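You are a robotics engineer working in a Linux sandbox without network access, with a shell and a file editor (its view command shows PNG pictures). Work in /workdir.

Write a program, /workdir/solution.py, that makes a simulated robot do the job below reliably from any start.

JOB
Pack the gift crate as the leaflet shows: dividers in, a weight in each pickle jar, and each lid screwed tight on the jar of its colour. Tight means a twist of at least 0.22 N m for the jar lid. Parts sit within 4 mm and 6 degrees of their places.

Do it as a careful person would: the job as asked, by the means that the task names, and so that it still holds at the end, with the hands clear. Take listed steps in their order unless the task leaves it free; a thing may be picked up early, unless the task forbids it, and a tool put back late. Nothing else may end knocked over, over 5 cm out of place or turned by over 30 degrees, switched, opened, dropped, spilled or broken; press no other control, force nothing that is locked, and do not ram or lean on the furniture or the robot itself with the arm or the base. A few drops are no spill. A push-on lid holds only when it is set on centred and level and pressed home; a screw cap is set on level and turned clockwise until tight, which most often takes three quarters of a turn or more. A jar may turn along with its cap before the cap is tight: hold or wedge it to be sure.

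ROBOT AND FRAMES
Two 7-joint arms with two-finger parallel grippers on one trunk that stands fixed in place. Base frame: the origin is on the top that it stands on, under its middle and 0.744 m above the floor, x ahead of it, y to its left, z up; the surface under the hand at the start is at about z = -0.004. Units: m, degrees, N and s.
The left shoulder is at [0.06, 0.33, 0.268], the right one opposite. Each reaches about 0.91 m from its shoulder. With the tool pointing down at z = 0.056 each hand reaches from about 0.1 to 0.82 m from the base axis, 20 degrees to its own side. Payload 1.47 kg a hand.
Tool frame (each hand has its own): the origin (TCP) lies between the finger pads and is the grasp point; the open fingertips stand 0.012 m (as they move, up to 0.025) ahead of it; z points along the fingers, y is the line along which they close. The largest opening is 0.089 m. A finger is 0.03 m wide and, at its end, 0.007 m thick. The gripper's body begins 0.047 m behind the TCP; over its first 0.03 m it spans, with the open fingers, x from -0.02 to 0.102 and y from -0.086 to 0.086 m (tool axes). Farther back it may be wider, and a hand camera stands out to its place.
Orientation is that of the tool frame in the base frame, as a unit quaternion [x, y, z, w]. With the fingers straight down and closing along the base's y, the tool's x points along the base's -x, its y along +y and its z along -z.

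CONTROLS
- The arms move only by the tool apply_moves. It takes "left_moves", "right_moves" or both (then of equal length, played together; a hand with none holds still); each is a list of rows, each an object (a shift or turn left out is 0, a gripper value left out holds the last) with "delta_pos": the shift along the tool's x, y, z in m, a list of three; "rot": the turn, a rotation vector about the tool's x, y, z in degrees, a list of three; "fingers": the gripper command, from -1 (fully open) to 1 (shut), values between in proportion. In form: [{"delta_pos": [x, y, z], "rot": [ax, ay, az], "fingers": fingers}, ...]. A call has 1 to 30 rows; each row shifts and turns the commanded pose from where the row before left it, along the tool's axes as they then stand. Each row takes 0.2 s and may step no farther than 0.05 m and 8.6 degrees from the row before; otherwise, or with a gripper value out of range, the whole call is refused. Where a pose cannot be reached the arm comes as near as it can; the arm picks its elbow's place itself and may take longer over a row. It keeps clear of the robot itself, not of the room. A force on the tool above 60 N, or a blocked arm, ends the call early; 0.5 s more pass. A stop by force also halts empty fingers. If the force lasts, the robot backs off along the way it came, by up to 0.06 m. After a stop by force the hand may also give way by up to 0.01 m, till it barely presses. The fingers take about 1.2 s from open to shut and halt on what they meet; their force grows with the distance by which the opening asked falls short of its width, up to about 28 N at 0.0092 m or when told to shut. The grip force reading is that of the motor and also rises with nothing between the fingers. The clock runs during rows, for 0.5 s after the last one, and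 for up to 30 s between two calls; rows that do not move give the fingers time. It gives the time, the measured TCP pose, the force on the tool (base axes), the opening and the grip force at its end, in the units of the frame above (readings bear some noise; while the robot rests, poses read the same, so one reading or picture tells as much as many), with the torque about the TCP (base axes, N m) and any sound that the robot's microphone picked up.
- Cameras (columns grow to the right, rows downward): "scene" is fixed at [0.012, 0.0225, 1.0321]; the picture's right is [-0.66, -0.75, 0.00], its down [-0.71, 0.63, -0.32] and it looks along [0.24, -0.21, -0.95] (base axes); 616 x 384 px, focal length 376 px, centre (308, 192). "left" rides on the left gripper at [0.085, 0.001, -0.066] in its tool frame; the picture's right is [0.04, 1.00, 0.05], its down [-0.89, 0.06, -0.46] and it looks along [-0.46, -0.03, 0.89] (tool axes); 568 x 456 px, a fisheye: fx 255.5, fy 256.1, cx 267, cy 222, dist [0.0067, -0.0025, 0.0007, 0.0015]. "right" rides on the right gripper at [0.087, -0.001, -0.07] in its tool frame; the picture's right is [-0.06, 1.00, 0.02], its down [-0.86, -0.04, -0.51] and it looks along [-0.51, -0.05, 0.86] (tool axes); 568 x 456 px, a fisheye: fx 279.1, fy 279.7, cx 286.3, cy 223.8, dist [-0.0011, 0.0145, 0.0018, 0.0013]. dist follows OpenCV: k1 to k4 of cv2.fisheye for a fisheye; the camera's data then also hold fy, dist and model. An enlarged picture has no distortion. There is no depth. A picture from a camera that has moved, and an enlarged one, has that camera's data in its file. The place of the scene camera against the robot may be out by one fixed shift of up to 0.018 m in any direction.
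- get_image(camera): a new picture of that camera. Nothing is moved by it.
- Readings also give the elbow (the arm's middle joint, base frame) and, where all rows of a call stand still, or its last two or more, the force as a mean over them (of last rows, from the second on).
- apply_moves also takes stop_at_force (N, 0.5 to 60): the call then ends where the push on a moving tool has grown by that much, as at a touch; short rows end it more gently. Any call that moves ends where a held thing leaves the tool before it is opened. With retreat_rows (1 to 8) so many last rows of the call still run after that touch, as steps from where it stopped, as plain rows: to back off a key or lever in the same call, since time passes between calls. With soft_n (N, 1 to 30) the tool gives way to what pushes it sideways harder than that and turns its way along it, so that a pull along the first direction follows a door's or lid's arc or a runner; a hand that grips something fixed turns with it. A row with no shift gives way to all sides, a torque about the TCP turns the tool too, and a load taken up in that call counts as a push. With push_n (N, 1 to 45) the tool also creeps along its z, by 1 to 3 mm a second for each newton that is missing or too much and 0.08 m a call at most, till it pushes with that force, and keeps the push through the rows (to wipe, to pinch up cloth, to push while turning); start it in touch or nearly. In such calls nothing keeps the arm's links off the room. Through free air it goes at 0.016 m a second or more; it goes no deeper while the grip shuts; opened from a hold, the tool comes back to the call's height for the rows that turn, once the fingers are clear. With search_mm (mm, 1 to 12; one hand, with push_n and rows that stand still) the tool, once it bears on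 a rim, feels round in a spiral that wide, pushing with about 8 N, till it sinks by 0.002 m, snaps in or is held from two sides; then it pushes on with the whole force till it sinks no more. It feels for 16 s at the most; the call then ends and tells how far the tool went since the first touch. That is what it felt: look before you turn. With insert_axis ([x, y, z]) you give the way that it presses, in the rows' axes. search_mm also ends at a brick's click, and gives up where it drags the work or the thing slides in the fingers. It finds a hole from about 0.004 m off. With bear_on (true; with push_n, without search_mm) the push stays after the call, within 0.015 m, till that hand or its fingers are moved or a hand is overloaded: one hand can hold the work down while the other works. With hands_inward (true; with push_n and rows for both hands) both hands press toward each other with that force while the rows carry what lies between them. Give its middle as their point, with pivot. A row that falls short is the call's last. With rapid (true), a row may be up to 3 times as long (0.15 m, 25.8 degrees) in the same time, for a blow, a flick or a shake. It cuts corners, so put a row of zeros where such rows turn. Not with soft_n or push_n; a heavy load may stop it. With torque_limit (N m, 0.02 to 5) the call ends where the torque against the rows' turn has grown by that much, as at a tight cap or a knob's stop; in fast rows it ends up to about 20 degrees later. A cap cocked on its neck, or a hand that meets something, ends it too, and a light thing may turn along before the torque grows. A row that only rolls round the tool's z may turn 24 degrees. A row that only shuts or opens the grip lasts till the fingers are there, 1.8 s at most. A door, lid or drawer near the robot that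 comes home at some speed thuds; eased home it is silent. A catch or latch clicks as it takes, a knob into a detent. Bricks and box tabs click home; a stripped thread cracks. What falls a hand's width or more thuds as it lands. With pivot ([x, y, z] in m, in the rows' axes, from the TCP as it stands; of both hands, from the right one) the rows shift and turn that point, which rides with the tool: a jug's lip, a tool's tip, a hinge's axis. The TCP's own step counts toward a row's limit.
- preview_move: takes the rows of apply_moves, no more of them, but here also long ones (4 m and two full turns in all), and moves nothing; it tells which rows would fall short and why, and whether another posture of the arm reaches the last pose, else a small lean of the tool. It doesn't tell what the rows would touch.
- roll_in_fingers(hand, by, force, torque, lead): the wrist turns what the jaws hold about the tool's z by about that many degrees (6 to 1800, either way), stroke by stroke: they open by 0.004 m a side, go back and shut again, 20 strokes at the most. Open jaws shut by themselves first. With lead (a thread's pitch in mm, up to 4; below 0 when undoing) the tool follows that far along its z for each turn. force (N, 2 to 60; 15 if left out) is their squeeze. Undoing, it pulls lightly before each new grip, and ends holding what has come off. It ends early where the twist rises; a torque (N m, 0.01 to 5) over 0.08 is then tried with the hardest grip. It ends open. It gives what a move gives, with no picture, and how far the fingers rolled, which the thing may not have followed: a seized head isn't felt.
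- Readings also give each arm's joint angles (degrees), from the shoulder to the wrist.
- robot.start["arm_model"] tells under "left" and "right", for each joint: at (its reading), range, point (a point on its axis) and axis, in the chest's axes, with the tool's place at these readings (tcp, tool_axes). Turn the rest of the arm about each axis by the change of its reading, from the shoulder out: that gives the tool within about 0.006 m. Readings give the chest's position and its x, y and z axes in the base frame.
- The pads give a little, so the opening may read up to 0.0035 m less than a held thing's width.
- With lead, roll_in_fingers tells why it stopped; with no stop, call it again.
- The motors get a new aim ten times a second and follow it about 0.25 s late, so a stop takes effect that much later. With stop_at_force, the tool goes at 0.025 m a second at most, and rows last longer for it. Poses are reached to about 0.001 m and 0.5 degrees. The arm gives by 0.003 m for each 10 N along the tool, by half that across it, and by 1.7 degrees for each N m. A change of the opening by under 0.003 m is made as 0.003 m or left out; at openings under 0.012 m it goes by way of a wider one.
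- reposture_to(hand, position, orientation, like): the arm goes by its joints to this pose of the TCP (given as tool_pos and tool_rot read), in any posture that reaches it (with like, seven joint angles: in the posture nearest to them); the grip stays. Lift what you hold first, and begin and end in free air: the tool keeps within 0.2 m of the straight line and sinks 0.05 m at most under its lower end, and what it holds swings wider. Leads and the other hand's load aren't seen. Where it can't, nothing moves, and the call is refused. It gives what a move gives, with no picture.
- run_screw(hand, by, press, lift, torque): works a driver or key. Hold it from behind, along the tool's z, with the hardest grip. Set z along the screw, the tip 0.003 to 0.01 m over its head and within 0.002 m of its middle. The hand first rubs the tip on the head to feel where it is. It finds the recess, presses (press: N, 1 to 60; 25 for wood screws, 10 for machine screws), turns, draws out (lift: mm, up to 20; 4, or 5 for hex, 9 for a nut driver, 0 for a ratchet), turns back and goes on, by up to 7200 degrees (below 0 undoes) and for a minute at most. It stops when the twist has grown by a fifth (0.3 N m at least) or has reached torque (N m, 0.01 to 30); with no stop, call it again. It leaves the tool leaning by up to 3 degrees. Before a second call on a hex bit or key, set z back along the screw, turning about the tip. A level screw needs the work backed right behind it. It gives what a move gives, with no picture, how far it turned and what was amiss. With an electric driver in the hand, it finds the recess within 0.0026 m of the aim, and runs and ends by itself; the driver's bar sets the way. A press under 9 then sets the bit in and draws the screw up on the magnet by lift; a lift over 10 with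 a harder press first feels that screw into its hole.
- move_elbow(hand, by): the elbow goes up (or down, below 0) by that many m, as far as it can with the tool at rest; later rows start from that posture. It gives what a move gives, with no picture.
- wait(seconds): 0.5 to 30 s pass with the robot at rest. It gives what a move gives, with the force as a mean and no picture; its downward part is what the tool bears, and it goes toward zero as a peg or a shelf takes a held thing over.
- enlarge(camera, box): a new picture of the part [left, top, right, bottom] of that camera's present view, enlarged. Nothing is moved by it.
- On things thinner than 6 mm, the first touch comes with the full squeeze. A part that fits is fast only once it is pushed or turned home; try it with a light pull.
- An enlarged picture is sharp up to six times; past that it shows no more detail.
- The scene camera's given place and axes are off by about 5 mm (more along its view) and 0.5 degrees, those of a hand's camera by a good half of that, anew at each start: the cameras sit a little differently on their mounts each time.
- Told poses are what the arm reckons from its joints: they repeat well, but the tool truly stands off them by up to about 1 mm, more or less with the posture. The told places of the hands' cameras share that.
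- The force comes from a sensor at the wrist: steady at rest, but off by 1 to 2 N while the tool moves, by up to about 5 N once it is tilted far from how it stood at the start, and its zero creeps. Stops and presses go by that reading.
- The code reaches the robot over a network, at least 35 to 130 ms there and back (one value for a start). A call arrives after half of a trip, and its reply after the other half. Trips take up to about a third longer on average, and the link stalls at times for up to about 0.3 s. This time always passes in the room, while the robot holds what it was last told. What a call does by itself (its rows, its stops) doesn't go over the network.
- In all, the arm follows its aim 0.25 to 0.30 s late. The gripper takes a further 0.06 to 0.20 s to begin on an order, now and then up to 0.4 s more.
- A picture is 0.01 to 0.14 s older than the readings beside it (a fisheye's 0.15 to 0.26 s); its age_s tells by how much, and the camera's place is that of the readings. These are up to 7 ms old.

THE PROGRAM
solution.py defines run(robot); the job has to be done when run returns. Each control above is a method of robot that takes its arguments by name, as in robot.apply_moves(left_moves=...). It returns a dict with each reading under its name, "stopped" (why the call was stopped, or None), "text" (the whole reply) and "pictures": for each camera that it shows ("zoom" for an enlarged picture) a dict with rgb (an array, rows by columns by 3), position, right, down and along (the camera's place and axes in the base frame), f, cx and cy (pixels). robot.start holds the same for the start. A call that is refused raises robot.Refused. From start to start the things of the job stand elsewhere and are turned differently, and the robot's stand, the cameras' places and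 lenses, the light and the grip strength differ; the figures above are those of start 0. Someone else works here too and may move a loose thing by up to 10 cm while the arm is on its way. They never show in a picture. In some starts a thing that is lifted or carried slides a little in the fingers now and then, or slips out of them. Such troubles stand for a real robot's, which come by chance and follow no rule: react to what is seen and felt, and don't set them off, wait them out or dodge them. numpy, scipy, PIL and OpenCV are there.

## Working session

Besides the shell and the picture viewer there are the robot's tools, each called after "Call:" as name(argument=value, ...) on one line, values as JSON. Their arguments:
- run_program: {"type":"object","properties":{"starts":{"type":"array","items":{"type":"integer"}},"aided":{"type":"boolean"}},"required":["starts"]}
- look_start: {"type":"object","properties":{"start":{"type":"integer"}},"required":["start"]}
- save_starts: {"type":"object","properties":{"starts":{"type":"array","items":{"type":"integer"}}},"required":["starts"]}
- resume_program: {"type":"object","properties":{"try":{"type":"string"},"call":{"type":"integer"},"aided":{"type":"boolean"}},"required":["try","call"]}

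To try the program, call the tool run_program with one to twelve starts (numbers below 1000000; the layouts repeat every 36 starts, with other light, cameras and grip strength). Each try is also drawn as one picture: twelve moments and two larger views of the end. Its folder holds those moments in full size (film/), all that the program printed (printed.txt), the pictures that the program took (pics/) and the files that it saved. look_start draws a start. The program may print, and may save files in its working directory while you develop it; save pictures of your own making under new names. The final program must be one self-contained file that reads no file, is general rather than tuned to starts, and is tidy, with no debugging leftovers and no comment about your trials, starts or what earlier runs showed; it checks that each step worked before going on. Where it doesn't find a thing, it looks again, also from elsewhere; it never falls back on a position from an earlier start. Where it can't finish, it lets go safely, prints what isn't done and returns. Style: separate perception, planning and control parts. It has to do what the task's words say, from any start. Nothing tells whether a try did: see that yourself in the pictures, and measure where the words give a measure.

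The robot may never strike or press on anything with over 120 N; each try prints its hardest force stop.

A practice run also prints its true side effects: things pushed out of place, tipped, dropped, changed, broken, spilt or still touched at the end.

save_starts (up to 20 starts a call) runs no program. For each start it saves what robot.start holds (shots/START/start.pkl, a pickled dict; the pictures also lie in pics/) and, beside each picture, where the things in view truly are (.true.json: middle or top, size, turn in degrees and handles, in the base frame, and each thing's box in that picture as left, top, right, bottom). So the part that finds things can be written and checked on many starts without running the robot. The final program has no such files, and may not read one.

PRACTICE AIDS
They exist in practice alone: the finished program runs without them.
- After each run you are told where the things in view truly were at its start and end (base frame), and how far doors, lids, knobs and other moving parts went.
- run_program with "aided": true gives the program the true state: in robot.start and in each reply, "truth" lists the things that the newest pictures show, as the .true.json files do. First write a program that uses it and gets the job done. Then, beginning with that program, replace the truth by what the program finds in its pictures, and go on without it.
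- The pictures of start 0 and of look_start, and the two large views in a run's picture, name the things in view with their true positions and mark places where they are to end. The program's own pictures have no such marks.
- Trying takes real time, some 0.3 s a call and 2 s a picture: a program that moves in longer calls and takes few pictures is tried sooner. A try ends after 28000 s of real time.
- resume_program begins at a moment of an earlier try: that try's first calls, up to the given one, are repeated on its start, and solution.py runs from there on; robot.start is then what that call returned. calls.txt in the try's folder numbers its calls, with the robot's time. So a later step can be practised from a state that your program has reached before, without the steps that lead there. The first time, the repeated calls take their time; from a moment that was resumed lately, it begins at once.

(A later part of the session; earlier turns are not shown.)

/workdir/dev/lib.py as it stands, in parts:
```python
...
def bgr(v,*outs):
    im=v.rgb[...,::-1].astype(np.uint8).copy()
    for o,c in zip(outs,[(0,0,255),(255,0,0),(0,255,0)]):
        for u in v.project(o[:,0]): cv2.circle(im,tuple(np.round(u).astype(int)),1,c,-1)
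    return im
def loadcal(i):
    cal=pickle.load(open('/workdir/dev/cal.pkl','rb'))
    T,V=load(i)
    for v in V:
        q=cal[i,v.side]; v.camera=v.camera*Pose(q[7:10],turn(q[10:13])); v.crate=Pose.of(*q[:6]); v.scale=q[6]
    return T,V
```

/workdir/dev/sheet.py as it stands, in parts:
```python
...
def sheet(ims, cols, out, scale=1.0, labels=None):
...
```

```bash
cd /workdir && wc dev/src/*.py && cat dev/src/a_head.py dev/src/b_view.py dev/src/c1_fit.py
```

```text
  103   342  2885 dev/src/a_head.py
   64   338  3059 dev/src/b_view.py
  119   741  5858 dev/src/c1_fit.py
   63   374  3041 dev/src/c2_crate.py
   39   240  1905 dev/src/d_plan.py
   97   389  4147 dev/src/e_control.py
  485  2424 20895 total
"""Packs the pickle gift crate as its leaflet shows.

Lengths are in millimetres and angles in degrees; only class Arm and class View deal in metres.
The file runs from shared geometry through perception, planning and control to the job's steps.
"""
import itertools
from dataclasses import dataclass

import cv2
import numpy as np
from scipy.ndimage import gaussian_filter1d, maximum_filter
from scipy.optimize import least_squares, linear_sum_assignment
from scipy.spatial.transform import Rotation


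class Trouble(Exception):
    """A step did not work out."""


# ======================================================================== geometry

UP = np.array([0.0, 0.0, 1.0])


def turn(rotvec):
    return Rotation.from_rotvec(rotvec, degrees=True).as_matrix()


def turn_of(matrix):
    return Rotation.from_matrix(matrix).as_rotvec(degrees=True)


def wrap(angle, period=360.0):
    return (angle + period / 2) % period - period / 2


def unit(vector):
    return vector / np.maximum(np.linalg.norm(vector, axis=-1, keepdims=True), 1e-9)


def bearing(vector):
    return np.degrees(np.arctan2(vector[1], vector[0]))


def toward(angle):
    return np.array([np.cos(np.radians(angle)), np.sin(np.radians(angle)), 0.0])


def flat_distance(a, b):
    return np.hypot(a[0] - b[0], a[1] - b[1])


class Pose:
    """A place p and axes R. Calling it maps points from its own frame to the outer one."""

    def __init__(self, p=(0, 0, 0), R=None):
        self.p = np.array(p, float)
        self.R = np.eye(3) if R is None else R

    @staticmethod
    def of(x, y, z, yaw=0.0, tilt_x=0.0, tilt_y=0.0):
        """Turned about the vertical, then tilted about a level axis."""
        return Pose((x, y, z), turn([tilt_x, tilt_y, 0]) @ turn([0, 0, yaw]))

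    def numbers(self):
        """The arguments of Pose.of that give this pose."""
        tilt = unit(np.cross(UP, self.R[:, 2])) * self.tilt
        return np.r_[self.p, bearing(turn(-tilt) @ self.R[:, 0]), tilt[:2]]

    @property
    def tilt(self):
        return np.degrees(np.arccos(np.clip(self.R[2, 2], -1, 1)))

    @property
    def yaw(self):
        return self.numbers()[3]

    def __call__(self, points):
        return np.asarray(points, float) @ self.R.T + self.p

    def __mul__(self, other):
        return Pose(self(other.p), self.R @ other.R)

    def inverse(self):
        return Pose(-self.p @ self.R, self.R.T)

    def shifted(self, by):
        return Pose(self.p + by, self.R)

    def at_height(self, z):
        return Pose((self.p[0], self.p[1], z), self.R)


# A hand's pose has its origin at the TCP, x toward the camera and z up the wrist.
HAND_TO_TOOL = np.diag([1.0, -1.0, -1.0])
WIDEST_OPENING = 89.0


def fingertip_lead(opening):
    """How far the fingertips stand beyond the TCP; they swing on links 55 mm long."""
    return np.sqrt(55.0 ** 2 - (opening / 2 - 9.0) ** 2) - 30.0


# ======================================================================== perception: pictures

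class View:
    """A picture with its camera's pose; mount corrects the told pose, hand is the hand's pose."""

    def __init__(self, picture, mount, hand):
        axes = np.array([picture["right"], picture["down"], picture["along"]]).T
        told = Pose(np.array(picture["position"]) * 1000, Rotation.from_matrix(axes).as_matrix())
        self.camera = told * mount
        self.hand = hand
        self.rgb = np.asarray(picture["rgb"], np.float32)
        self.tones = cv2.GaussianBlur(np.log(self.rgb + 25), (0, 0), 0.8)
        self.size = np.array(self.rgb.shape[1::-1])
        self.focal = np.array([picture["f"], picture.get("fy", picture["f"])])
        self.centre = np.array([picture["cx"], picture["cy"]]) - 0.5
        self.fisheye = picture["dist"] if picture.get("model") == "fisheye" else None

    def project(self, points):
        rays = (np.asarray(points, float) - self.camera.p) @ self.camera.R
        if self.fisheye is None:
            stretch = 1 / np.maximum(rays[..., 2], 1.0)
        else:
            aside = np.maximum(np.hypot(rays[..., 0], rays[..., 1]), 1e-9)
            angle = np.arctan2(aside, rays[..., 2])
            stretch = angle * np.polyval([*self.fisheye[::-1], 1], angle ** 2) / aside
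        return rays[..., :2] * stretch[..., None] * self.focal + self.centre

    def contains(self, pixels, margin=3):
        return ((pixels > margin) & (pixels < self.size - 1 - margin)).all(-1)

    def shows(self, points):
        """Whether points lie in the picture and on the free side of the fingers."""
        rays = unit(points - self.camera.p)
        in_hand = rays @ self.hand.R
        return (self.contains(self.project(points)) & (rays @ self.camera.R[:, 2] > 0.55)
                & (in_hand[..., 0] > 0.74 * in_hand[..., 2]))

    def colours_at(self, points):
        return sample(self.rgb, self.project(points))


def sample(image, pixels):
    grid = np.clip(pixels, -1e4, 1e4).astype(np.float32).reshape(-1, pixels.shape[-2], 2)
    values = cv2.remap(image, grid, None, cv2.INTER_LINEAR, borderMode=cv2.BORDER_REPLICATE)
    return values.reshape(*pixels.shape[:-1], *image.shape[2:])


def line(start, end, count, inset=0.1):
    """Part of an outline: pairs of a point on an edge and one a little farther along it."""
    start, end = np.array(start, float), np.array(end, float)
    points = start + (end - start) * np.linspace(inset, 1 - inset, count)[:, None]
    return np.stack([points, points + 0.1 * unit(end - start)], 1)


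def circle(radius, z=0.0, count=48):
    angles = np.arange(count)[:, None] * 2 * np.pi / count + [0, 0.005]
    return np.stack([radius * np.cos(angles), radius * np.sin(angles), z + 0 * angles], -1)


def rectangle(half_x, half_y, z=0.0, count=16, inset=0.05):
    corners = [(half_x, half_y, z), (-half_x, half_y, z), (-half_x, -half_y, z), (half_x, -half_y, z)]
    return np.concatenate([line(corners[i - 1], corners[i], count, inset) for i in range(4)])


# ======================================================================== perception: edges and outlines

class Plan:
    """A level grid of points, onto which pictures are mapped as if seen from straight above."""

    def __init__(self, frame, half_x, half_y, step):
        self.frame, self.step = frame, step
        xs, ys = (np.arange(-int(half / step), int(half / step) + 1) * step for half in (half_x, half_y))
        self.points = frame(np.stack([*np.meshgrid(xs, ys), np.zeros((len(ys), len(xs)))], -1))

    def edges(self, view, faint=0.02):
        """Edge directions as complex numbers of doubled angle, of size 1 at a clear edge."""
        pixels = view.project(self.points)
        shrink = self.step * view.focal[0] / abs(view.camera.p[2] - self.frame.p[2])
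        tones = cv2.GaussianBlur(view.tones, (0, 0), 0.4 * shrink) if shrink > 1.5 else view.tones
        tones = cv2.GaussianBlur(sample(tones, pixels), (0, 0), 0.6)
        slope = (cv2.Sobel(tones, -1, 1, 0) + 1j * cv2.Sobel(tones, -1, 0, 1)) / 8
        doubled = (slope ** 2).sum(-1)
        return doubled / (abs(doubled) + faint ** 2) * view.shows(self.points)

    def match(self, edges, outline):
        """How well an outline (in the grid's axes) lies along the edges when set on each grid point."""
        cells = np.round(outline[:, 0, :2] / self.step).astype(int)
        along = unit(outline[:, 1, :2] - outline[:, 0, :2])
        half = abs(cells).max()
        kernel = np.zeros((2 * half + 1, 2 * half + 1), np.complex64)
        np.add.at(kernel, (cells[:, 1] + half, cells[:, 0] + half), -(along @ [1, 1j]) ** 2 / len(cells))
        return sum(cv2.filter2D(part(edges).astype(np.float32), -1, part(kernel).copy(),
                                borderType=cv2.BORDER_CONSTANT) for part in (np.real, np.imag))

    def best(self, scores):
        index = np.unravel_index(np.argmax(scores), scores.shape)
        return scores[index], self.points[index]

    def peaks(self, scores, floor, spacing):
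        """The places of local maxima, best first."""
        chosen = (scores == maximum_filter(scores, int(2 * spacing / self.step))) & (scores > floor)
        return list(self.points[chosen][np.argsort(-scores[chosen])])


@dataclass
class Edges:
    """For each point of an outline, the picture's edge nearest to it."""
    pixels: np.ndarray
    normals: np.ndarray   # scaled so that they turn pixels into millimetres
    weights: np.ndarray   # 1 at a clear edge
    inside: np.ndarray

    def gaps(self, view, outline):
        return ((view.project(outline[:, 0]) - self.pixels) * self.normals).sum(1)


def nearest_edges(view, outline, reach):
    pixels = view.project(outline)
    along = unit(pixels[:, 1] - pixels[:, 0])
    normals = along[:, ::-1] * [-1, 1]
    per_mm = view.focal[0] / max(np.median((outline[:, 0] - view.camera.p) @ view.camera.R[:, 2]), 40)
    span = max(reach * per_mm, 2.0)
    step = max(0.5, span / 24)
    offsets = np.arange(-int(span / step) - 2, int(span / step) + 3) * step
    track = pixels[:, :1] + normals[:, None] * offsets[:, None]
    profile = np.mean([sample(view.tones, track + aside * along[:, None]) for aside in (-3, -1.5, 0, 1.5, 3)], 0)
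    slope = np.linalg.norm(gaussian_filter1d(profile, 1.0, axis=1, order=1, mode="nearest"), axis=2) / step ** 0.5
    crest = (slope[:, 1:-1] >= slope[:, 2:]) & (slope[:, 1:-1] >= slope[:, :-2])
    rating = crest * np.sqrt(slope[:, 1:-1]) * np.exp(-(offsets[1:-1] / span) ** 2)
    rows, best = np.arange(len(outline)), np.argmax(rating, 1) + 1
    before, top, after = slope[rows, best - 1], slope[rows, best], slope[rows, best + 1]
    offset = offsets[best] + step * np.clip(0.5 * (before - after) / (before - 2 * top + after - 1e-9), -1, 1)
    inside = view.contains(pixels[:, 0])
    weights = inside * crest.any(1) * np.clip(top / 0.02 - 0.25, 0, 1)
    return Edges(pixels[:, 0] + normals * offset[:, None], normals / per_mm, weights, inside)


@dataclass
class Fit:
    values: np.ndarray
    support: np.ndarray   # for each view, the share of the outline that lies on edges

    @property
    def pose(self):
        return Pose.of(*self.values[:6])


def fit_outline(views, outline_of, guess, spread, reaches, seen=None, tolerance=0.6):
    """Fits the values of a model to the edges in some views.

    outline_of(values, view) is the model. spread tells how far each value may be from its guess
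    (0 fixes it); reaches are the distances at which edges are sought, round by round;
    seen(values, view) may tell which of the outline's points are not hidden.
    """
    guess, spread = np.array(guess, float), np.array(spread, float)
    free = np.diag(spread)[spread > 0]
    change = np.zeros(len(free))

    def edges_within(reach):
        values, found = guess + change @ free, []
        for view in views:
            edges = nearest_edges(view, outline_of(values, view), reach)
            if seen:
                edges.inside &= seen(values, view)
                edges.weights *= edges.inside
            found.append(edges)
        return found

    def misfit(trial, found, noise):
        values = guess + trial @ free
        gaps = np.concatenate([e.gaps(v, outline_of(values, v)) for v, e in zip(views, found)]) / noise
        weights = np.concatenate([e.weights for e in found])
        return np.r_[0.5 * weights * gaps / np.sqrt(1 + gaps ** 2 / 4), trial]

    for reach in reaches:
        change = least_squares(misfit, change, args=(edges_within(reach), reach / 4), method="lm",
                               ftol=1e-3, max_nfev=8 * (len(change) + 1)).x
    values = guess + change @ free
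    support = [(e.weights * (abs(e.gaps(v, outline_of(values, v))) < tolerance)).sum() / max(e.inside.sum(), 20)
               for v, e in zip(views, edges_within(3 * tolerance))]
    return Fit(values, np.array(support))
```

```bash
cd /workdir && cat dev/src/c2_crate.py dev/src/d_plan.py dev/src/e_control.py dev/e5.py dev/lib.py dev/sheet.py; ls runs
```

```text
# ======================================================================== perception: the crate

# The parts come in one family of sizes. These are their measures where the crate is 100 mm wide
# inside; the true inner width is measured and scales them all.
CRATE_HALF = np.array([57.9, 65.8])      # outside, across and along the long divider
SLOT_END = np.array([54.2, 59.7])
SLOT_HALF = 2.3


def crate_outline():
    """The edges of the crate's rim at unit scale; y runs along the long divider."""
    parts = [rectangle(*CRATE_HALF, count=20)]
    for axis, side, flank in itertools.product((0, 1), (1, -1), (1, -1)):
        order = [0, 1, 2] if axis == 0 else [1, 0, 2]
        mouth = (50 * side, SLOT_HALF * flank, 0)
        parts.append(line(mouth, (50 * side, 50 * flank, 0), 12)[..., order])
        parts.append(line(mouth, (SLOT_END[axis] * side, SLOT_HALF * flank, 0), 3, 0.25)[..., order])
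    return np.concatenate(parts)


CRATE_OUTLINE = crate_outline()


def spot_crate(view, middle, half, yaws, scales, step):
    """Searches a square about a point of the rim's height; gives the score, the pose and the scale."""
    plan = Plan(Pose(middle), half, half, step)
    edges = plan.edges(view)
    options = []
    for yaw, scale in itertools.product(yaws, scales):
        score, place = plan.best(plan.match(edges, Pose.of(0, 0, 0, yaw)(CRATE_OUTLINE * scale)))
        options.append((score, Pose.of(*place, yaw), scale))
    return max(options, key=lambda option: option[0])


def fit_crate_and_mount(views, crate, scale):
    """Finds the crate's pose and scale along with the camera's true seat on the hand."""
    def outline_of(values, view):
        mount = Pose(values[7:10], turn(values[10:13]))
        as_told = view.camera * mount.inverse() * view.camera.inverse()
        return (as_told * Pose.of(*values[:6]))(CRATE_OUTLINE * values[6])

    def alone(view):
        _, pose, size = spot_crate(view, crate.p, 125, crate.yaw + np.arange(-4, 5, 2),
                                   scale * np.arange(0.92, 1.09, 0.02), 1.2)
        return fit_outline([view], outline_of, np.r_[pose.numbers(), size, np.zeros(6)],
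                           [5, 5, 10, 3, 1, 1] + [0] * 7, (3, 1.5))

    singles = [(view, fit) for view in views for fit in [alone(view)] if fit.support[0] > 0.45]
    if len(singles) < len(views) - 2:
        raise Trouble("the crate does not show where it was expected")
    guess = np.r_[crate.numbers(), scale, np.zeros(6)]
    spread = np.array([20, 20, 20, 5, 0.2, 0.2, 0.1, 3, 3, 5, 0.5, 0.5, 0.5])

    def misfit(values):
        gaps = [view.project(outline_of(values, view)[::20, 0]) - view.project(outline_of(fit.values, view)[::20, 0])
                for view, fit in singles]
        return np.r_[np.ravel(gaps), (values - guess) / spread]

    rough = least_squares(misfit, guess, x_scale=spread, loss="soft_l1").x
    fit = fit_outline([view for view, _ in singles], outline_of, rough, spread, (2, 1, 0.8))
    return fit, Pose(fit.values[7:10], turn(fit.values[10:13]))


# ======================================================================== planning

WRIST_HEIGHT, WRIST_OFFSET = 247.0, 76.0   # the wrist's centre: above the TCP and beside the hand's axis
WRIST_RANGE = (152.0, 630.0)               # its distance from the shoulder, folded and stretched
ROLL_RANGE = 140.0                         # the hand's roll either way, well inside the joint's limit


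def roll_of(shoulder, hand):
    """The hand's turn from the attitude in which its camera points away from the shoulder."""
    return wrap(hand.yaw - bearing(hand.p - shoulder))


def in_reach(shoulder, hand):
    outward = hand((0, 0, WRIST_HEIGHT)) - shoulder
    axis = hand.R[:, 2]
    span = np.linalg.norm(outward - WRIST_OFFSET * unit(outward - axis * (outward @ axis)))
    return WRIST_RANGE[0] < span < WRIST_RANGE[1] and abs(roll_of(shoulder, hand)) <= ROLL_RANGE


def path(shoulder, start, goal, stride):
    """Poses from start to goal, swinging round the shoulder and never rolling through the wrist's limit."""
    def polar(hand):
        _, _, z, _, tilt_x, tilt_y = hand.numbers()
        return np.array([flat_distance(hand.p, shoulder), bearing(hand.p - shoulder), z,
                         roll_of(shoulder, hand), tilt_x, tilt_y])

    first, change = polar(start), polar(goal) - polar(start)
    length = np.linalg.norm([change[0], np.radians(change[1]) * (first[0] + max(change[0], 0)), change[2]])
    angle = np.linalg.norm([change[1] + change[3], change[4], change[5]])
    count = int(max(length / stride, angle / 7.5)) + 1
    steps = np.r_[0.3, 0.7, np.ones(count - 2), 0.7, 0.3] if count > 2 else np.ones(count)
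    poses = []
    for share in np.cumsum(steps) / count:
        radius, out, z, roll, tilt_x, tilt_y = first + share * change
        x, y, _ = shoulder + radius * toward(out)
        poses.append(Pose.of(x, y, z, out + roll, tilt_x, tilt_y))
    return poses


# ======================================================================== control

class Arm:
    """One arm with its gripper and camera."""

    def __init__(self, robot, side):
        self.robot, self.side = robot, side
        self.reply = robot.start
        joint = np.array(robot.start["arm_model"][side]["point"][0])
        self.shoulder = (np.array(robot.start["chest position"]) + joint) * 1000
        self.sign = 1 if side == "left" else -1
        self.aim = self.pose
        self.mount = Pose()
        self.lens = self.pose.inverse() * View(robot.start["pictures"][side], Pose(), self.pose).camera

    def reading(self, name):
        return np.array(self.reply[f"{self.side}_{name}"], float)

    @property
    def pose(self):
        axes = Rotation.from_quat(self.reading("tool_rot")).as_matrix()
        return Pose(self.reading("tool_pos") * 1000, axes @ HAND_TO_TOOL)

    @property
    def opening(self):
        return float(self.reading("opening")) * 1000

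    def play(self, rows, **options):
        """Runs rows and tells why they stopped early, or None."""
        for first in range(0, len(rows), 30):
            self.reply = self.robot.apply_moves(**{f"{self.side}_moves": rows[first:first + 30]}, **options)
            if self.reply["stopped"]:
                break
        return self.reply["stopped"]

    def rows_through(self, poses):
        rows = []
        for before, after in zip([self.aim] + poses, poses):
            step = before.inverse() * after
            rows.append({"delta_pos": (HAND_TO_TOOL @ step.p / 1000).tolist(),
                         "rot": (HAND_TO_TOOL @ turn_of(step.R)).tolist()})
        return rows

    def move(self, goal, stride=35.0, **options):
        """Goes to a pose and tells why it stopped early, or None."""
        stopped = self.play(self.rows_through(path(self.shoulder, self.aim, goal, stride)), **options)
        self.aim = goal
        miss = goal.inverse() * self.pose
        if stopped or np.linalg.norm(miss.p) > 3 or np.linalg.norm(turn_of(miss.R)) > 2:
            self.aim = self.pose
            return stopped or "fell short"
        self.aim = goal * Pose(miss.p / 5, turn(turn_of(miss.R) / 5))
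        return None

    def go(self, goal, stride=35.0):
        stopped = self.move(goal, stride)
        if stopped:
            raise Trouble(f"the {self.side} arm did not get to {np.round(goal.p)}: {stopped}")

    def straighten(self):
        """Brings a drifted elbow back into the arm's upright plane; for use in free air."""
        joints = self.reading("joint angles")
        if abs(joints[2]) < 40:
            return
        out = bearing(self.pose.p - self.shoulder)
        joints[[0, 2, 4, 6]] = -self.sign * out, 0, 0, self.sign * wrap(self.pose.yaw - out)
        try:
            self.reply = self.robot.reposture_to(hand=self.side, position=self.reading("tool_pos").tolist(),
                                                 orientation=self.reading("tool_rot").tolist(), like=joints.tolist())
        except self.robot.Refused:
            return
        self.aim = self.pose

    def set_opening(self, opening):
        command = float(np.clip(1 - 2 * opening / WIDEST_OPENING, -1, 1))
        self.play([{"fingers": command}] * 3)

    def rest(self):
        self.reply = self.robot.wait(seconds=0.5)

    def look(self):
        self.rest()
        return View(self.robot.get_image(camera=self.side)["pictures"][self.side], self.mount, self.pose)

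    def look_closely(self, centre, radius):
        """An enlarged picture of a ball about a point."""
        self.rest()
        wide = View(self.robot.start["pictures"][self.side], Pose(), self.pose)
        wide.camera = self.pose * self.lens
        ring = Pose(centre, self.pose.R)(circle(radius)[:, 0])
        pixels = wide.project(np.r_[ring + UP * radius / 4, ring - UP * radius / 4])
        low = np.clip(pixels.min(0), 0, wide.size - 60)
        high = np.clip(pixels.max(0), low + 60, wide.size)
        reply = self.robot.enlarge(camera=self.side, box=[int(v) for v in (*low, *high)])
        return View(reply["pictures"]["zoom"], self.mount, self.pose)


def run(robot):
    import pickle
    A={s:Arm(robot,s) for s in('left','right')}
    T=robot.start['truth']
    g=lambda n:[t for t in T if n in t['name']]
    ct=g('gift crate')[0]
    crate=Pose.of(ct['centre'][0]*1e3,ct['centre'][1]*1e3,ct['foot_top_z'][1]*1e3,ct['yaw']+90)
    D=[]
    class R:
        Refused=robot.Refused; start=robot.start
        def __getattr__(s,n):
            def f(**k):
                r=getattr(robot,n)(**k)
                if n in('get_image','enlarge'): s.pic=dict(list(r['pictures'].values())[0])
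                return r
            return f
    rr=R()
    for a in A.values(): a.robot=rr
    def keep(tag,a,t=None):
        p=rr.pic; p['rgb']=cv2.imencode('.png',np.asarray(p['rgb']))[1]
        D.append((tag,a.side,a.pose.numbers(),p,t))
    def go(a,P):
        s=a.move(P)
        if s: print('MISS',a.side,s,np.round(P.numbers()),np.round(a.pose.numbers()),a.reading('joint angles'))
    def park(a):
        go(a,a.pose.at_height(max(a.pose.p[2],250)))
        go(a,Pose.of(*(a.shoulder+toward(a.sign*50)*380)[:2],280,a.sign*50)); a.straighten()
    def eye(a,e,want):
        best=None
        for back in range(0,200,20):
            for yaw in sorted(range(0,360,15),key=lambda y:abs(wrap(y-want))):
                H=Pose.of(0,0,0,yaw); H.p=e-H.R@a.lens.p
                H.p=H.p+toward(bearing(e-a.shoulder))*back*(1 if flat_distance(e,a.shoulder)<400 else -1)
                if in_reach(a.shoulder,H) and flat_distance(H.p,a.shoulder)>215: return H
    for a in A.values(): park(a)
    use=[a for a in A.values() if flat_distance(a.shoulder,crate.p)<640]
    near=lambda p:min(use,key=lambda a:flat_distance(a.shoulder,p))
    for a in use:
        out=bearing(crate.p-a.shoulder)
        for roll,lean,H in [(-125,0,200),(-125,25,200),(-60,0,280),(0,0,190),(60,0,280),(125,0,200),(125,25,200)]:
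            P=Pose.of(0,0,0,out+roll)*Pose.of(0,0,0,0,0,-lean)
            P=Pose.of(0,0,0,out+roll)*Pose.of(0,0,0,0,0,-lean)
            P.p=crate.p+UP*H+toward(out+roll)*(50 if lean==0 else -10)-P.R@a.lens.p
            go(a,P); a.look_closely(crate.p,100); keep('cal',a)
        a.straighten()
        if a is use[-1]:
            sg=1 if wrap(out-crate.yaw)>0 else -1
            P=crate*Pose.of(0,0,0,90*sg,0,-30); P.p=crate((70,30*sg,340))-P.R@a.lens.p
            go(a,P); a.look(); keep('leafw',a); print('leaf',a.reading('joint angles'))
            a.look_closely(crate((270,0,60)),210); keep('leaf',a)
        for y in (0,130,260,390,-130,-260,-390):
            e=crate((100,y,300))
            if near(e) is a:
                go(a,eye(a,e,crate.yaw)); a.look(); keep('survey',a)
        for t in T:
            n=t['name'].split()[-1]
            if n not in('jar','weight','lid','divider'): continue
            c=np.array(t['centre'])*1e3; c[2]+=t['size'][2]*500
            if near(c) is not a: continue
            rad={'jar':55,'weight':35,'lid':45,'divider':85}[n]
            go(a,eye(a,c+UP*(160 if n=='jar' else 195),a.pose.yaw)); a.look_closely(c-UP*(15 if n=='jar' else 5),rad); keep('top',a,t)
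            out=bearing(c-a.shoulder)
            yaw=out if n!='divider' else out+wrap(t['yaw']-out,180)
            P=Pose.of(c[0],c[1],150 if n=='jar' else 135,yaw)
            P.p+=toward(out)*max(0,220-flat_distance(c,a.shoulder))
            go(a,P); a.look_closely(c-UP*(25 if n=='jar' else 5),rad); keep('pre',a,t)
        
        park(a)
    pickle.dump((T,D),open('data.pkl','wb'))
import glob,pickle,re,sys
exec(''.join(open(f).read() for f in sorted(glob.glob('/workdir/dev/src/*.py'))))
from sheet import sheet
np.set_printoptions(suppress=True,linewidth=200,precision=2)
def datasets():
    d={}
    for f in sorted(glob.glob('/workdir/runs/*/data.pkl')): d[int(re.search(r'start(\d+)',f).group(1))]=f
    return dict(sorted(d.items()))
def load(i):
    T,D=pickle.load(open(datasets()[i],'rb')); out=[]
    for tag,side,hand,p,t in D:
        p['rgb']=cv2.imdecode(p['rgb'],1)
        v=View(p,Pose(),Pose.of(*hand)); v.tag,v.side,v.t=tag,side,t; out.append(v)
    return T,out
def bgr(v,*outs):
    im=v.rgb[...,::-1].astype(np.uint8).copy()
    for o,c in zip(outs,[(0,0,255),(255,0,0),(0,255,0)]):
        for u in v.project(o[:,0]): cv2.circle(im,tuple(np.round(u).astype(int)),1,c,-1)
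    return im
def loadcal(i):
    cal=pickle.load(open('/workdir/dev/cal.pkl','rb'))
    T,V=load(i)
    for v in V:
        q=cal[i,v.side]; v.camera=v.camera*Pose(q[7:10],turn(q[10:13])); v.crate=Pose.of(*q[:6]); v.scale=q[6]
    return T,V
import sys, cv2, numpy as np
def sheet(ims, cols, out, scale=1.0, labels=None):
    ims=[cv2.imread(i) if isinstance(i,str) else i for i in ims]
    if scale!=1: ims=[cv2.resize(i,None,fx=scale,fy=scale,interpolation=cv2.INTER_AREA if scale<1 else cv2.INTER_CUBIC) for i in ims]
    h=max(i.shape[0] for i in ims); w=max(i.shape[1] for i in ims)
    rows=(len(ims)+cols-1)//cols
    S=np.zeros((rows*h,cols*w,3),np.uint8)
    for k,i in enumerate(ims):
        i=i.copy()
        if i.ndim==2: i=cv2.cvtColor(i,cv2.COLOR_GRAY2BGR)
        if labels: cv2.putText(i,str(labels[k]),(4,16),0,0.55,(255,0,255),2)
        S[k//cols*h:k//cols*h+i.shape[0],k%cols*w:k%cols*w+i.shape[1]]=i
    cv2.imwrite(out,S)
if __name__=='__main__':
    sheet(sys.argv[4:],int(sys.argv[2]),sys.argv[1],float(sys.argv[3]),[a.split('/')[-1][:-4] for a in sys.argv[4:]])
003_start21
004_start0
005_start0
006_start0
007_start0
008_start1
008_start21
009_start0
009_start18
009_start2
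009_start25
009_start26
009_start29
009_start31
009_start33
009_start34
009_start6
009_start7
009_start8
```

View /workdir/start0/pics/000_scene.png

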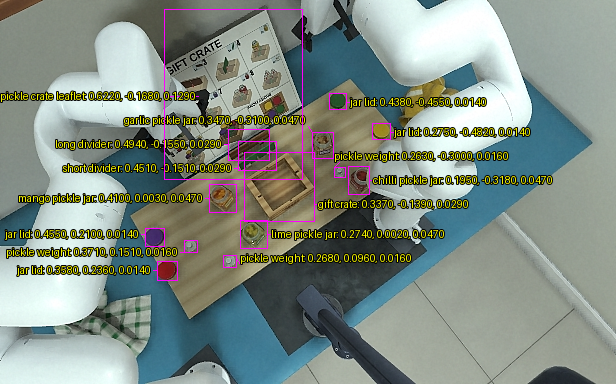

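```bash
cd /workdir/dev && cat build.sh t3.py truth.py; cat > t10.py <<'E'
from lib import *
T,V=loadcal(2)
for t in T: print({k:t[k] for k in t if k not in('box',)})
vs=[v for v in V if v.tag in('top','pre')]
sheet([bgr(v) for v in vs],7,'../view/a.png',0.4,[v.tag+' '+v.t['name'][:14] for v in vs])
E
python3 t10.py
```

```text
from lib import *
import time
cal={}
for i in datasets():
    T,V=load(i)
    ct=[t for t in T if t['name']=='gift crate'][0]
    tr=np.r_[np.array(ct['centre'][:2])*1e3,ct['foot_top_z'][1]*1e3,ct['yaw']+90]
    for side in('left','right'):
        C=[v for v in V if v.tag=='cal' and v.side==side]
        if not C: continue
        v=min([v for v in V if v.tag=='survey' and v.side==side],key=lambda v:flat_distance(v.camera.p,tr))
        t=time.time()
        sc,P,s=spot_crate(v,(v.camera.p[0]-60,v.camera.p[1],50),280,range(-88,92,4),np.arange(1,1.2,.04),2.5)
        t1=time.time()-t
        f,m=fit_crate_and_mount(C,P,s)
        print(i,side[0],'%.2f'%sc,P.numbers()[:4]-tr,'|',f.values[:4]-tr,f.values[4:6],'%.1f'%(f.values[6]*131.6-ct['size'][0]*1e3),f.values[7:],'%.2f'%f.support.min(),'%.1f %.1f'%(t1,time.time()-t-t1))
        cal[i,side]=f.values
pickle.dump(cal,open('cal.pkl','wb'))
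import json,pickle
def things(i):
    T={}
    for c in ['scene','left','right']:
        for t in json.load(open(f'/workdir/shots/{i}/pics/000_{c}.true.json'))['things']:
            T[(t['name'],tuple(t['centre']))]=t
    return list(T.values())
def start(i): return pickle.load(open(f'/workdir/shots/{i}/start.pkl','rb'))
{'name': 'long divider', 'centre': [0.508, 0.028, 0.03], 'size': [0.133, 0.004, 0.047], 'yaw': 79.0, 'tilt': 0, 'foot_top_z': [0.007, 0.054]}
{'name': 'short divider', 'centre': [0.454, 0.048, 0.03], 'size': [0.12, 0.004, 0.047], 'yaw': -125.0, 'tilt': 0, 'foot_top_z': [0.007, 0.054]}
{'name': 'lime pickle jar', 'centre': [0.248, 0.201, 0.049], 'size': [0.052, 0.052, 0.083], 'yaw': 56.0, 'tilt': 0, 'foot_top_z': [0.007, 0.09]}
{'name': 'pickle weight', 'centre': [0.342, 0.201, 0.017], 'size': [0.032, 0.032, 0.019], 'yaw': 147.0, 'tilt': 0, 'foot_top_z': [0.007, 0.026]}
{'name': 'mango pickle jar', 'centre': [0.211, -0.108, 0.049], 'size': [0.052, 0.052, 0.083], 'yaw': -163.0, 'tilt': 0, 'foot_top_z': [0.007, 0.09]}
{'name': 'pickle weight', 'centre': [0.271, -0.17, 0.017], 'size': [0.032, 0.032, 0.019], 'yaw': 55.0, 'tilt': 0, 'foot_top_z': [0.007, 0.026]}
{'name': 'chilli pickle jar', 'centre': [0.321, -0.093, 0.049], 'size': [0.052, 0.052, 0.083], 'yaw': 56.0, 'tilt': 0, 'foot_top_z': [0.007, 0.09]}
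{'name': 'pickle weight', 'centre': [0.402, 0.43, 0.017], 'size': [0.032, 0.032, 0.019], 'yaw': -109.0, 'tilt': 0, 'foot_top_z': [0.007, 0.026]}
{'name': 'garlic pickle jar', 'centre': [0.431, 0.21, 0.049], 'size': [0.052, 0.052, 0.083], 'yaw': -25.0, 'tilt': 0, 'foot_top_z': [0.007, 0.09]}
{'name': 'pickle weight', 'centre': [0.216, -0.259, 0.017], 'size': [0.032, 0.032, 0.019], 'yaw': 142.0, 'tilt': 0, 'foot_top_z': [0.007, 0.026]}
{'name': 'jar lid', 'centre': [0.475, 0.39, 0.014], 'size': [0.049, 0.049, 0.015], 'yaw': 118.0, 'tilt': 0, 'foot_top_z': [0.007, 0.022]}
{'name': 'jar lid', 'centre': [0.522, 0.261, 0.014], 'size': [0.049, 0.049, 0.015], 'yaw': -160.0, 'tilt': 0, 'foot_top_z': [0.007, 0.022]}
{'name': 'jar lid', 'centre': [0.379, -0.154, 0.014], 'size': [0.049, 0.049, 0.015], 'yaw': 171.0, 'tilt': 0, 'foot_top_z': [0.007, 0.022]}
{'name': 'jar lid', 'centre': [0.278, -0.274, 0.014], 'size': [0.049, 0.049, 0.015], 'yaw': -13.0, 'tilt': 0, 'foot_top_z': [0.007, 0.022]}
{'name': 'gift crate', 'centre': [0.341, 0.067, 0.029], 'size': [0.149, 0.131, 0.045], 'yaw': -100.0, 'tilt': 0, 'foot_top_z': [0.007, 0.052]}
{'name': 'pickle crate board', 'centre': [0.351, 0.066, 0.008], 'size': [0.778, 0.339, 0.025], 'yaw': -100.0, 'tilt': 0, 'foot_top_z': [-0.005, 0.021]}cat: build.sh: No such file or directory
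```

View /workdir/view/a.png

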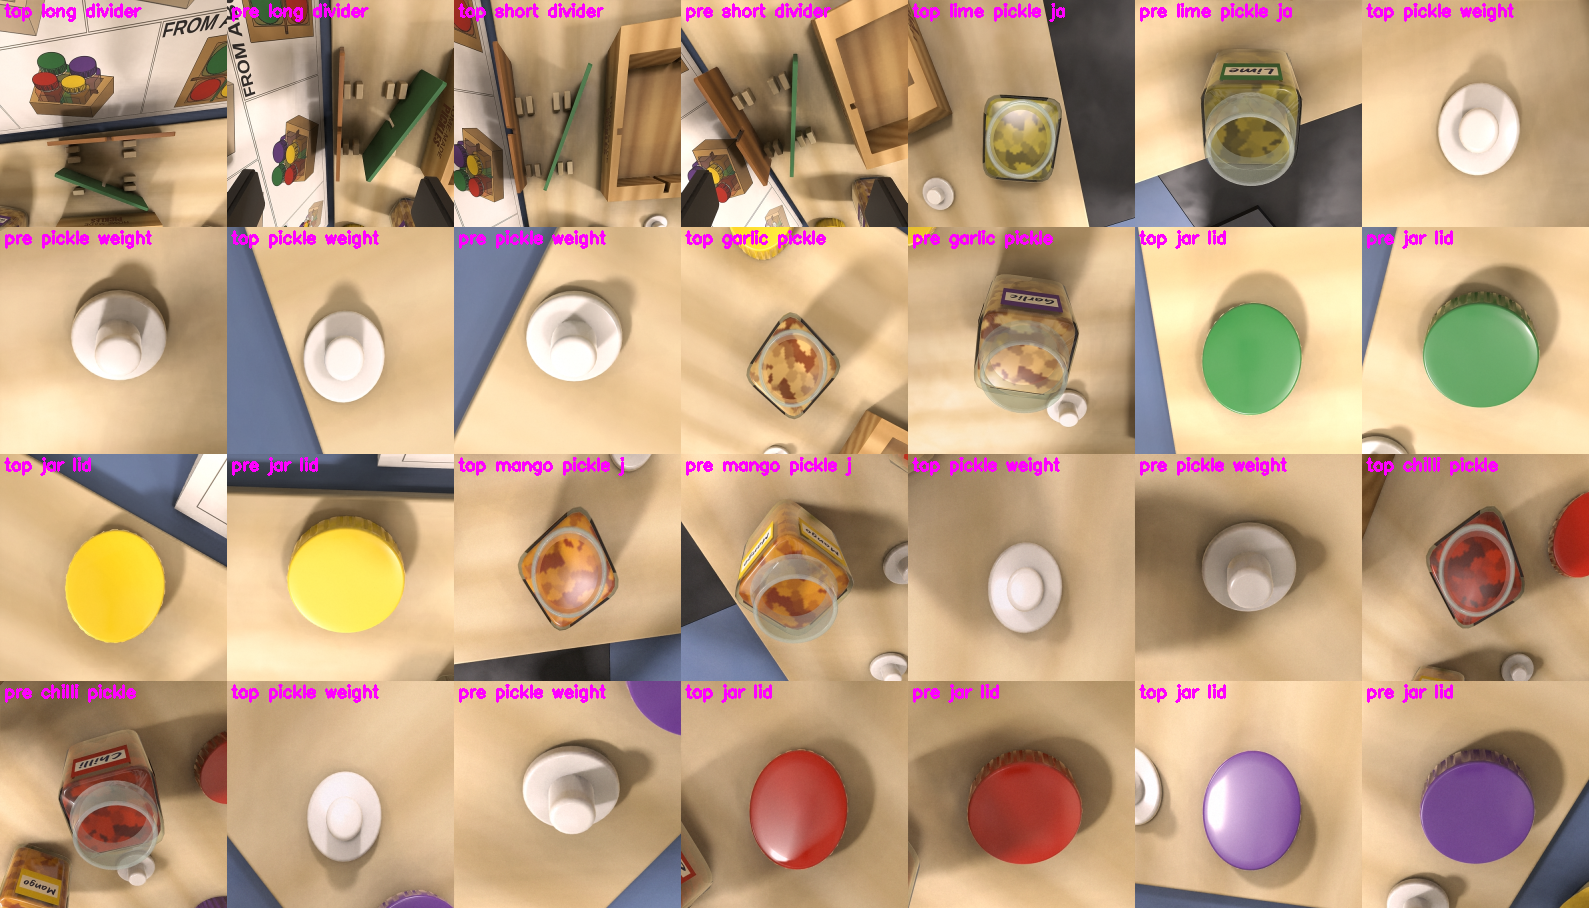

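```bash
cd /workdir/dev && cat > t10.py <<'E'
from lib import *
ims=[]
for i in (6,25,33):
    T,V=loadcal(i)
    vs=sorted([v for v in V if v.tag=='survey'],key=lambda v:-v.camera.p[1])
    ims+=[bgr(v) for v in vs[1::2]]
sheet(ims,3,'../view/a.png',0.85)
E
python3 t10.py
```

```text
(no output)
```

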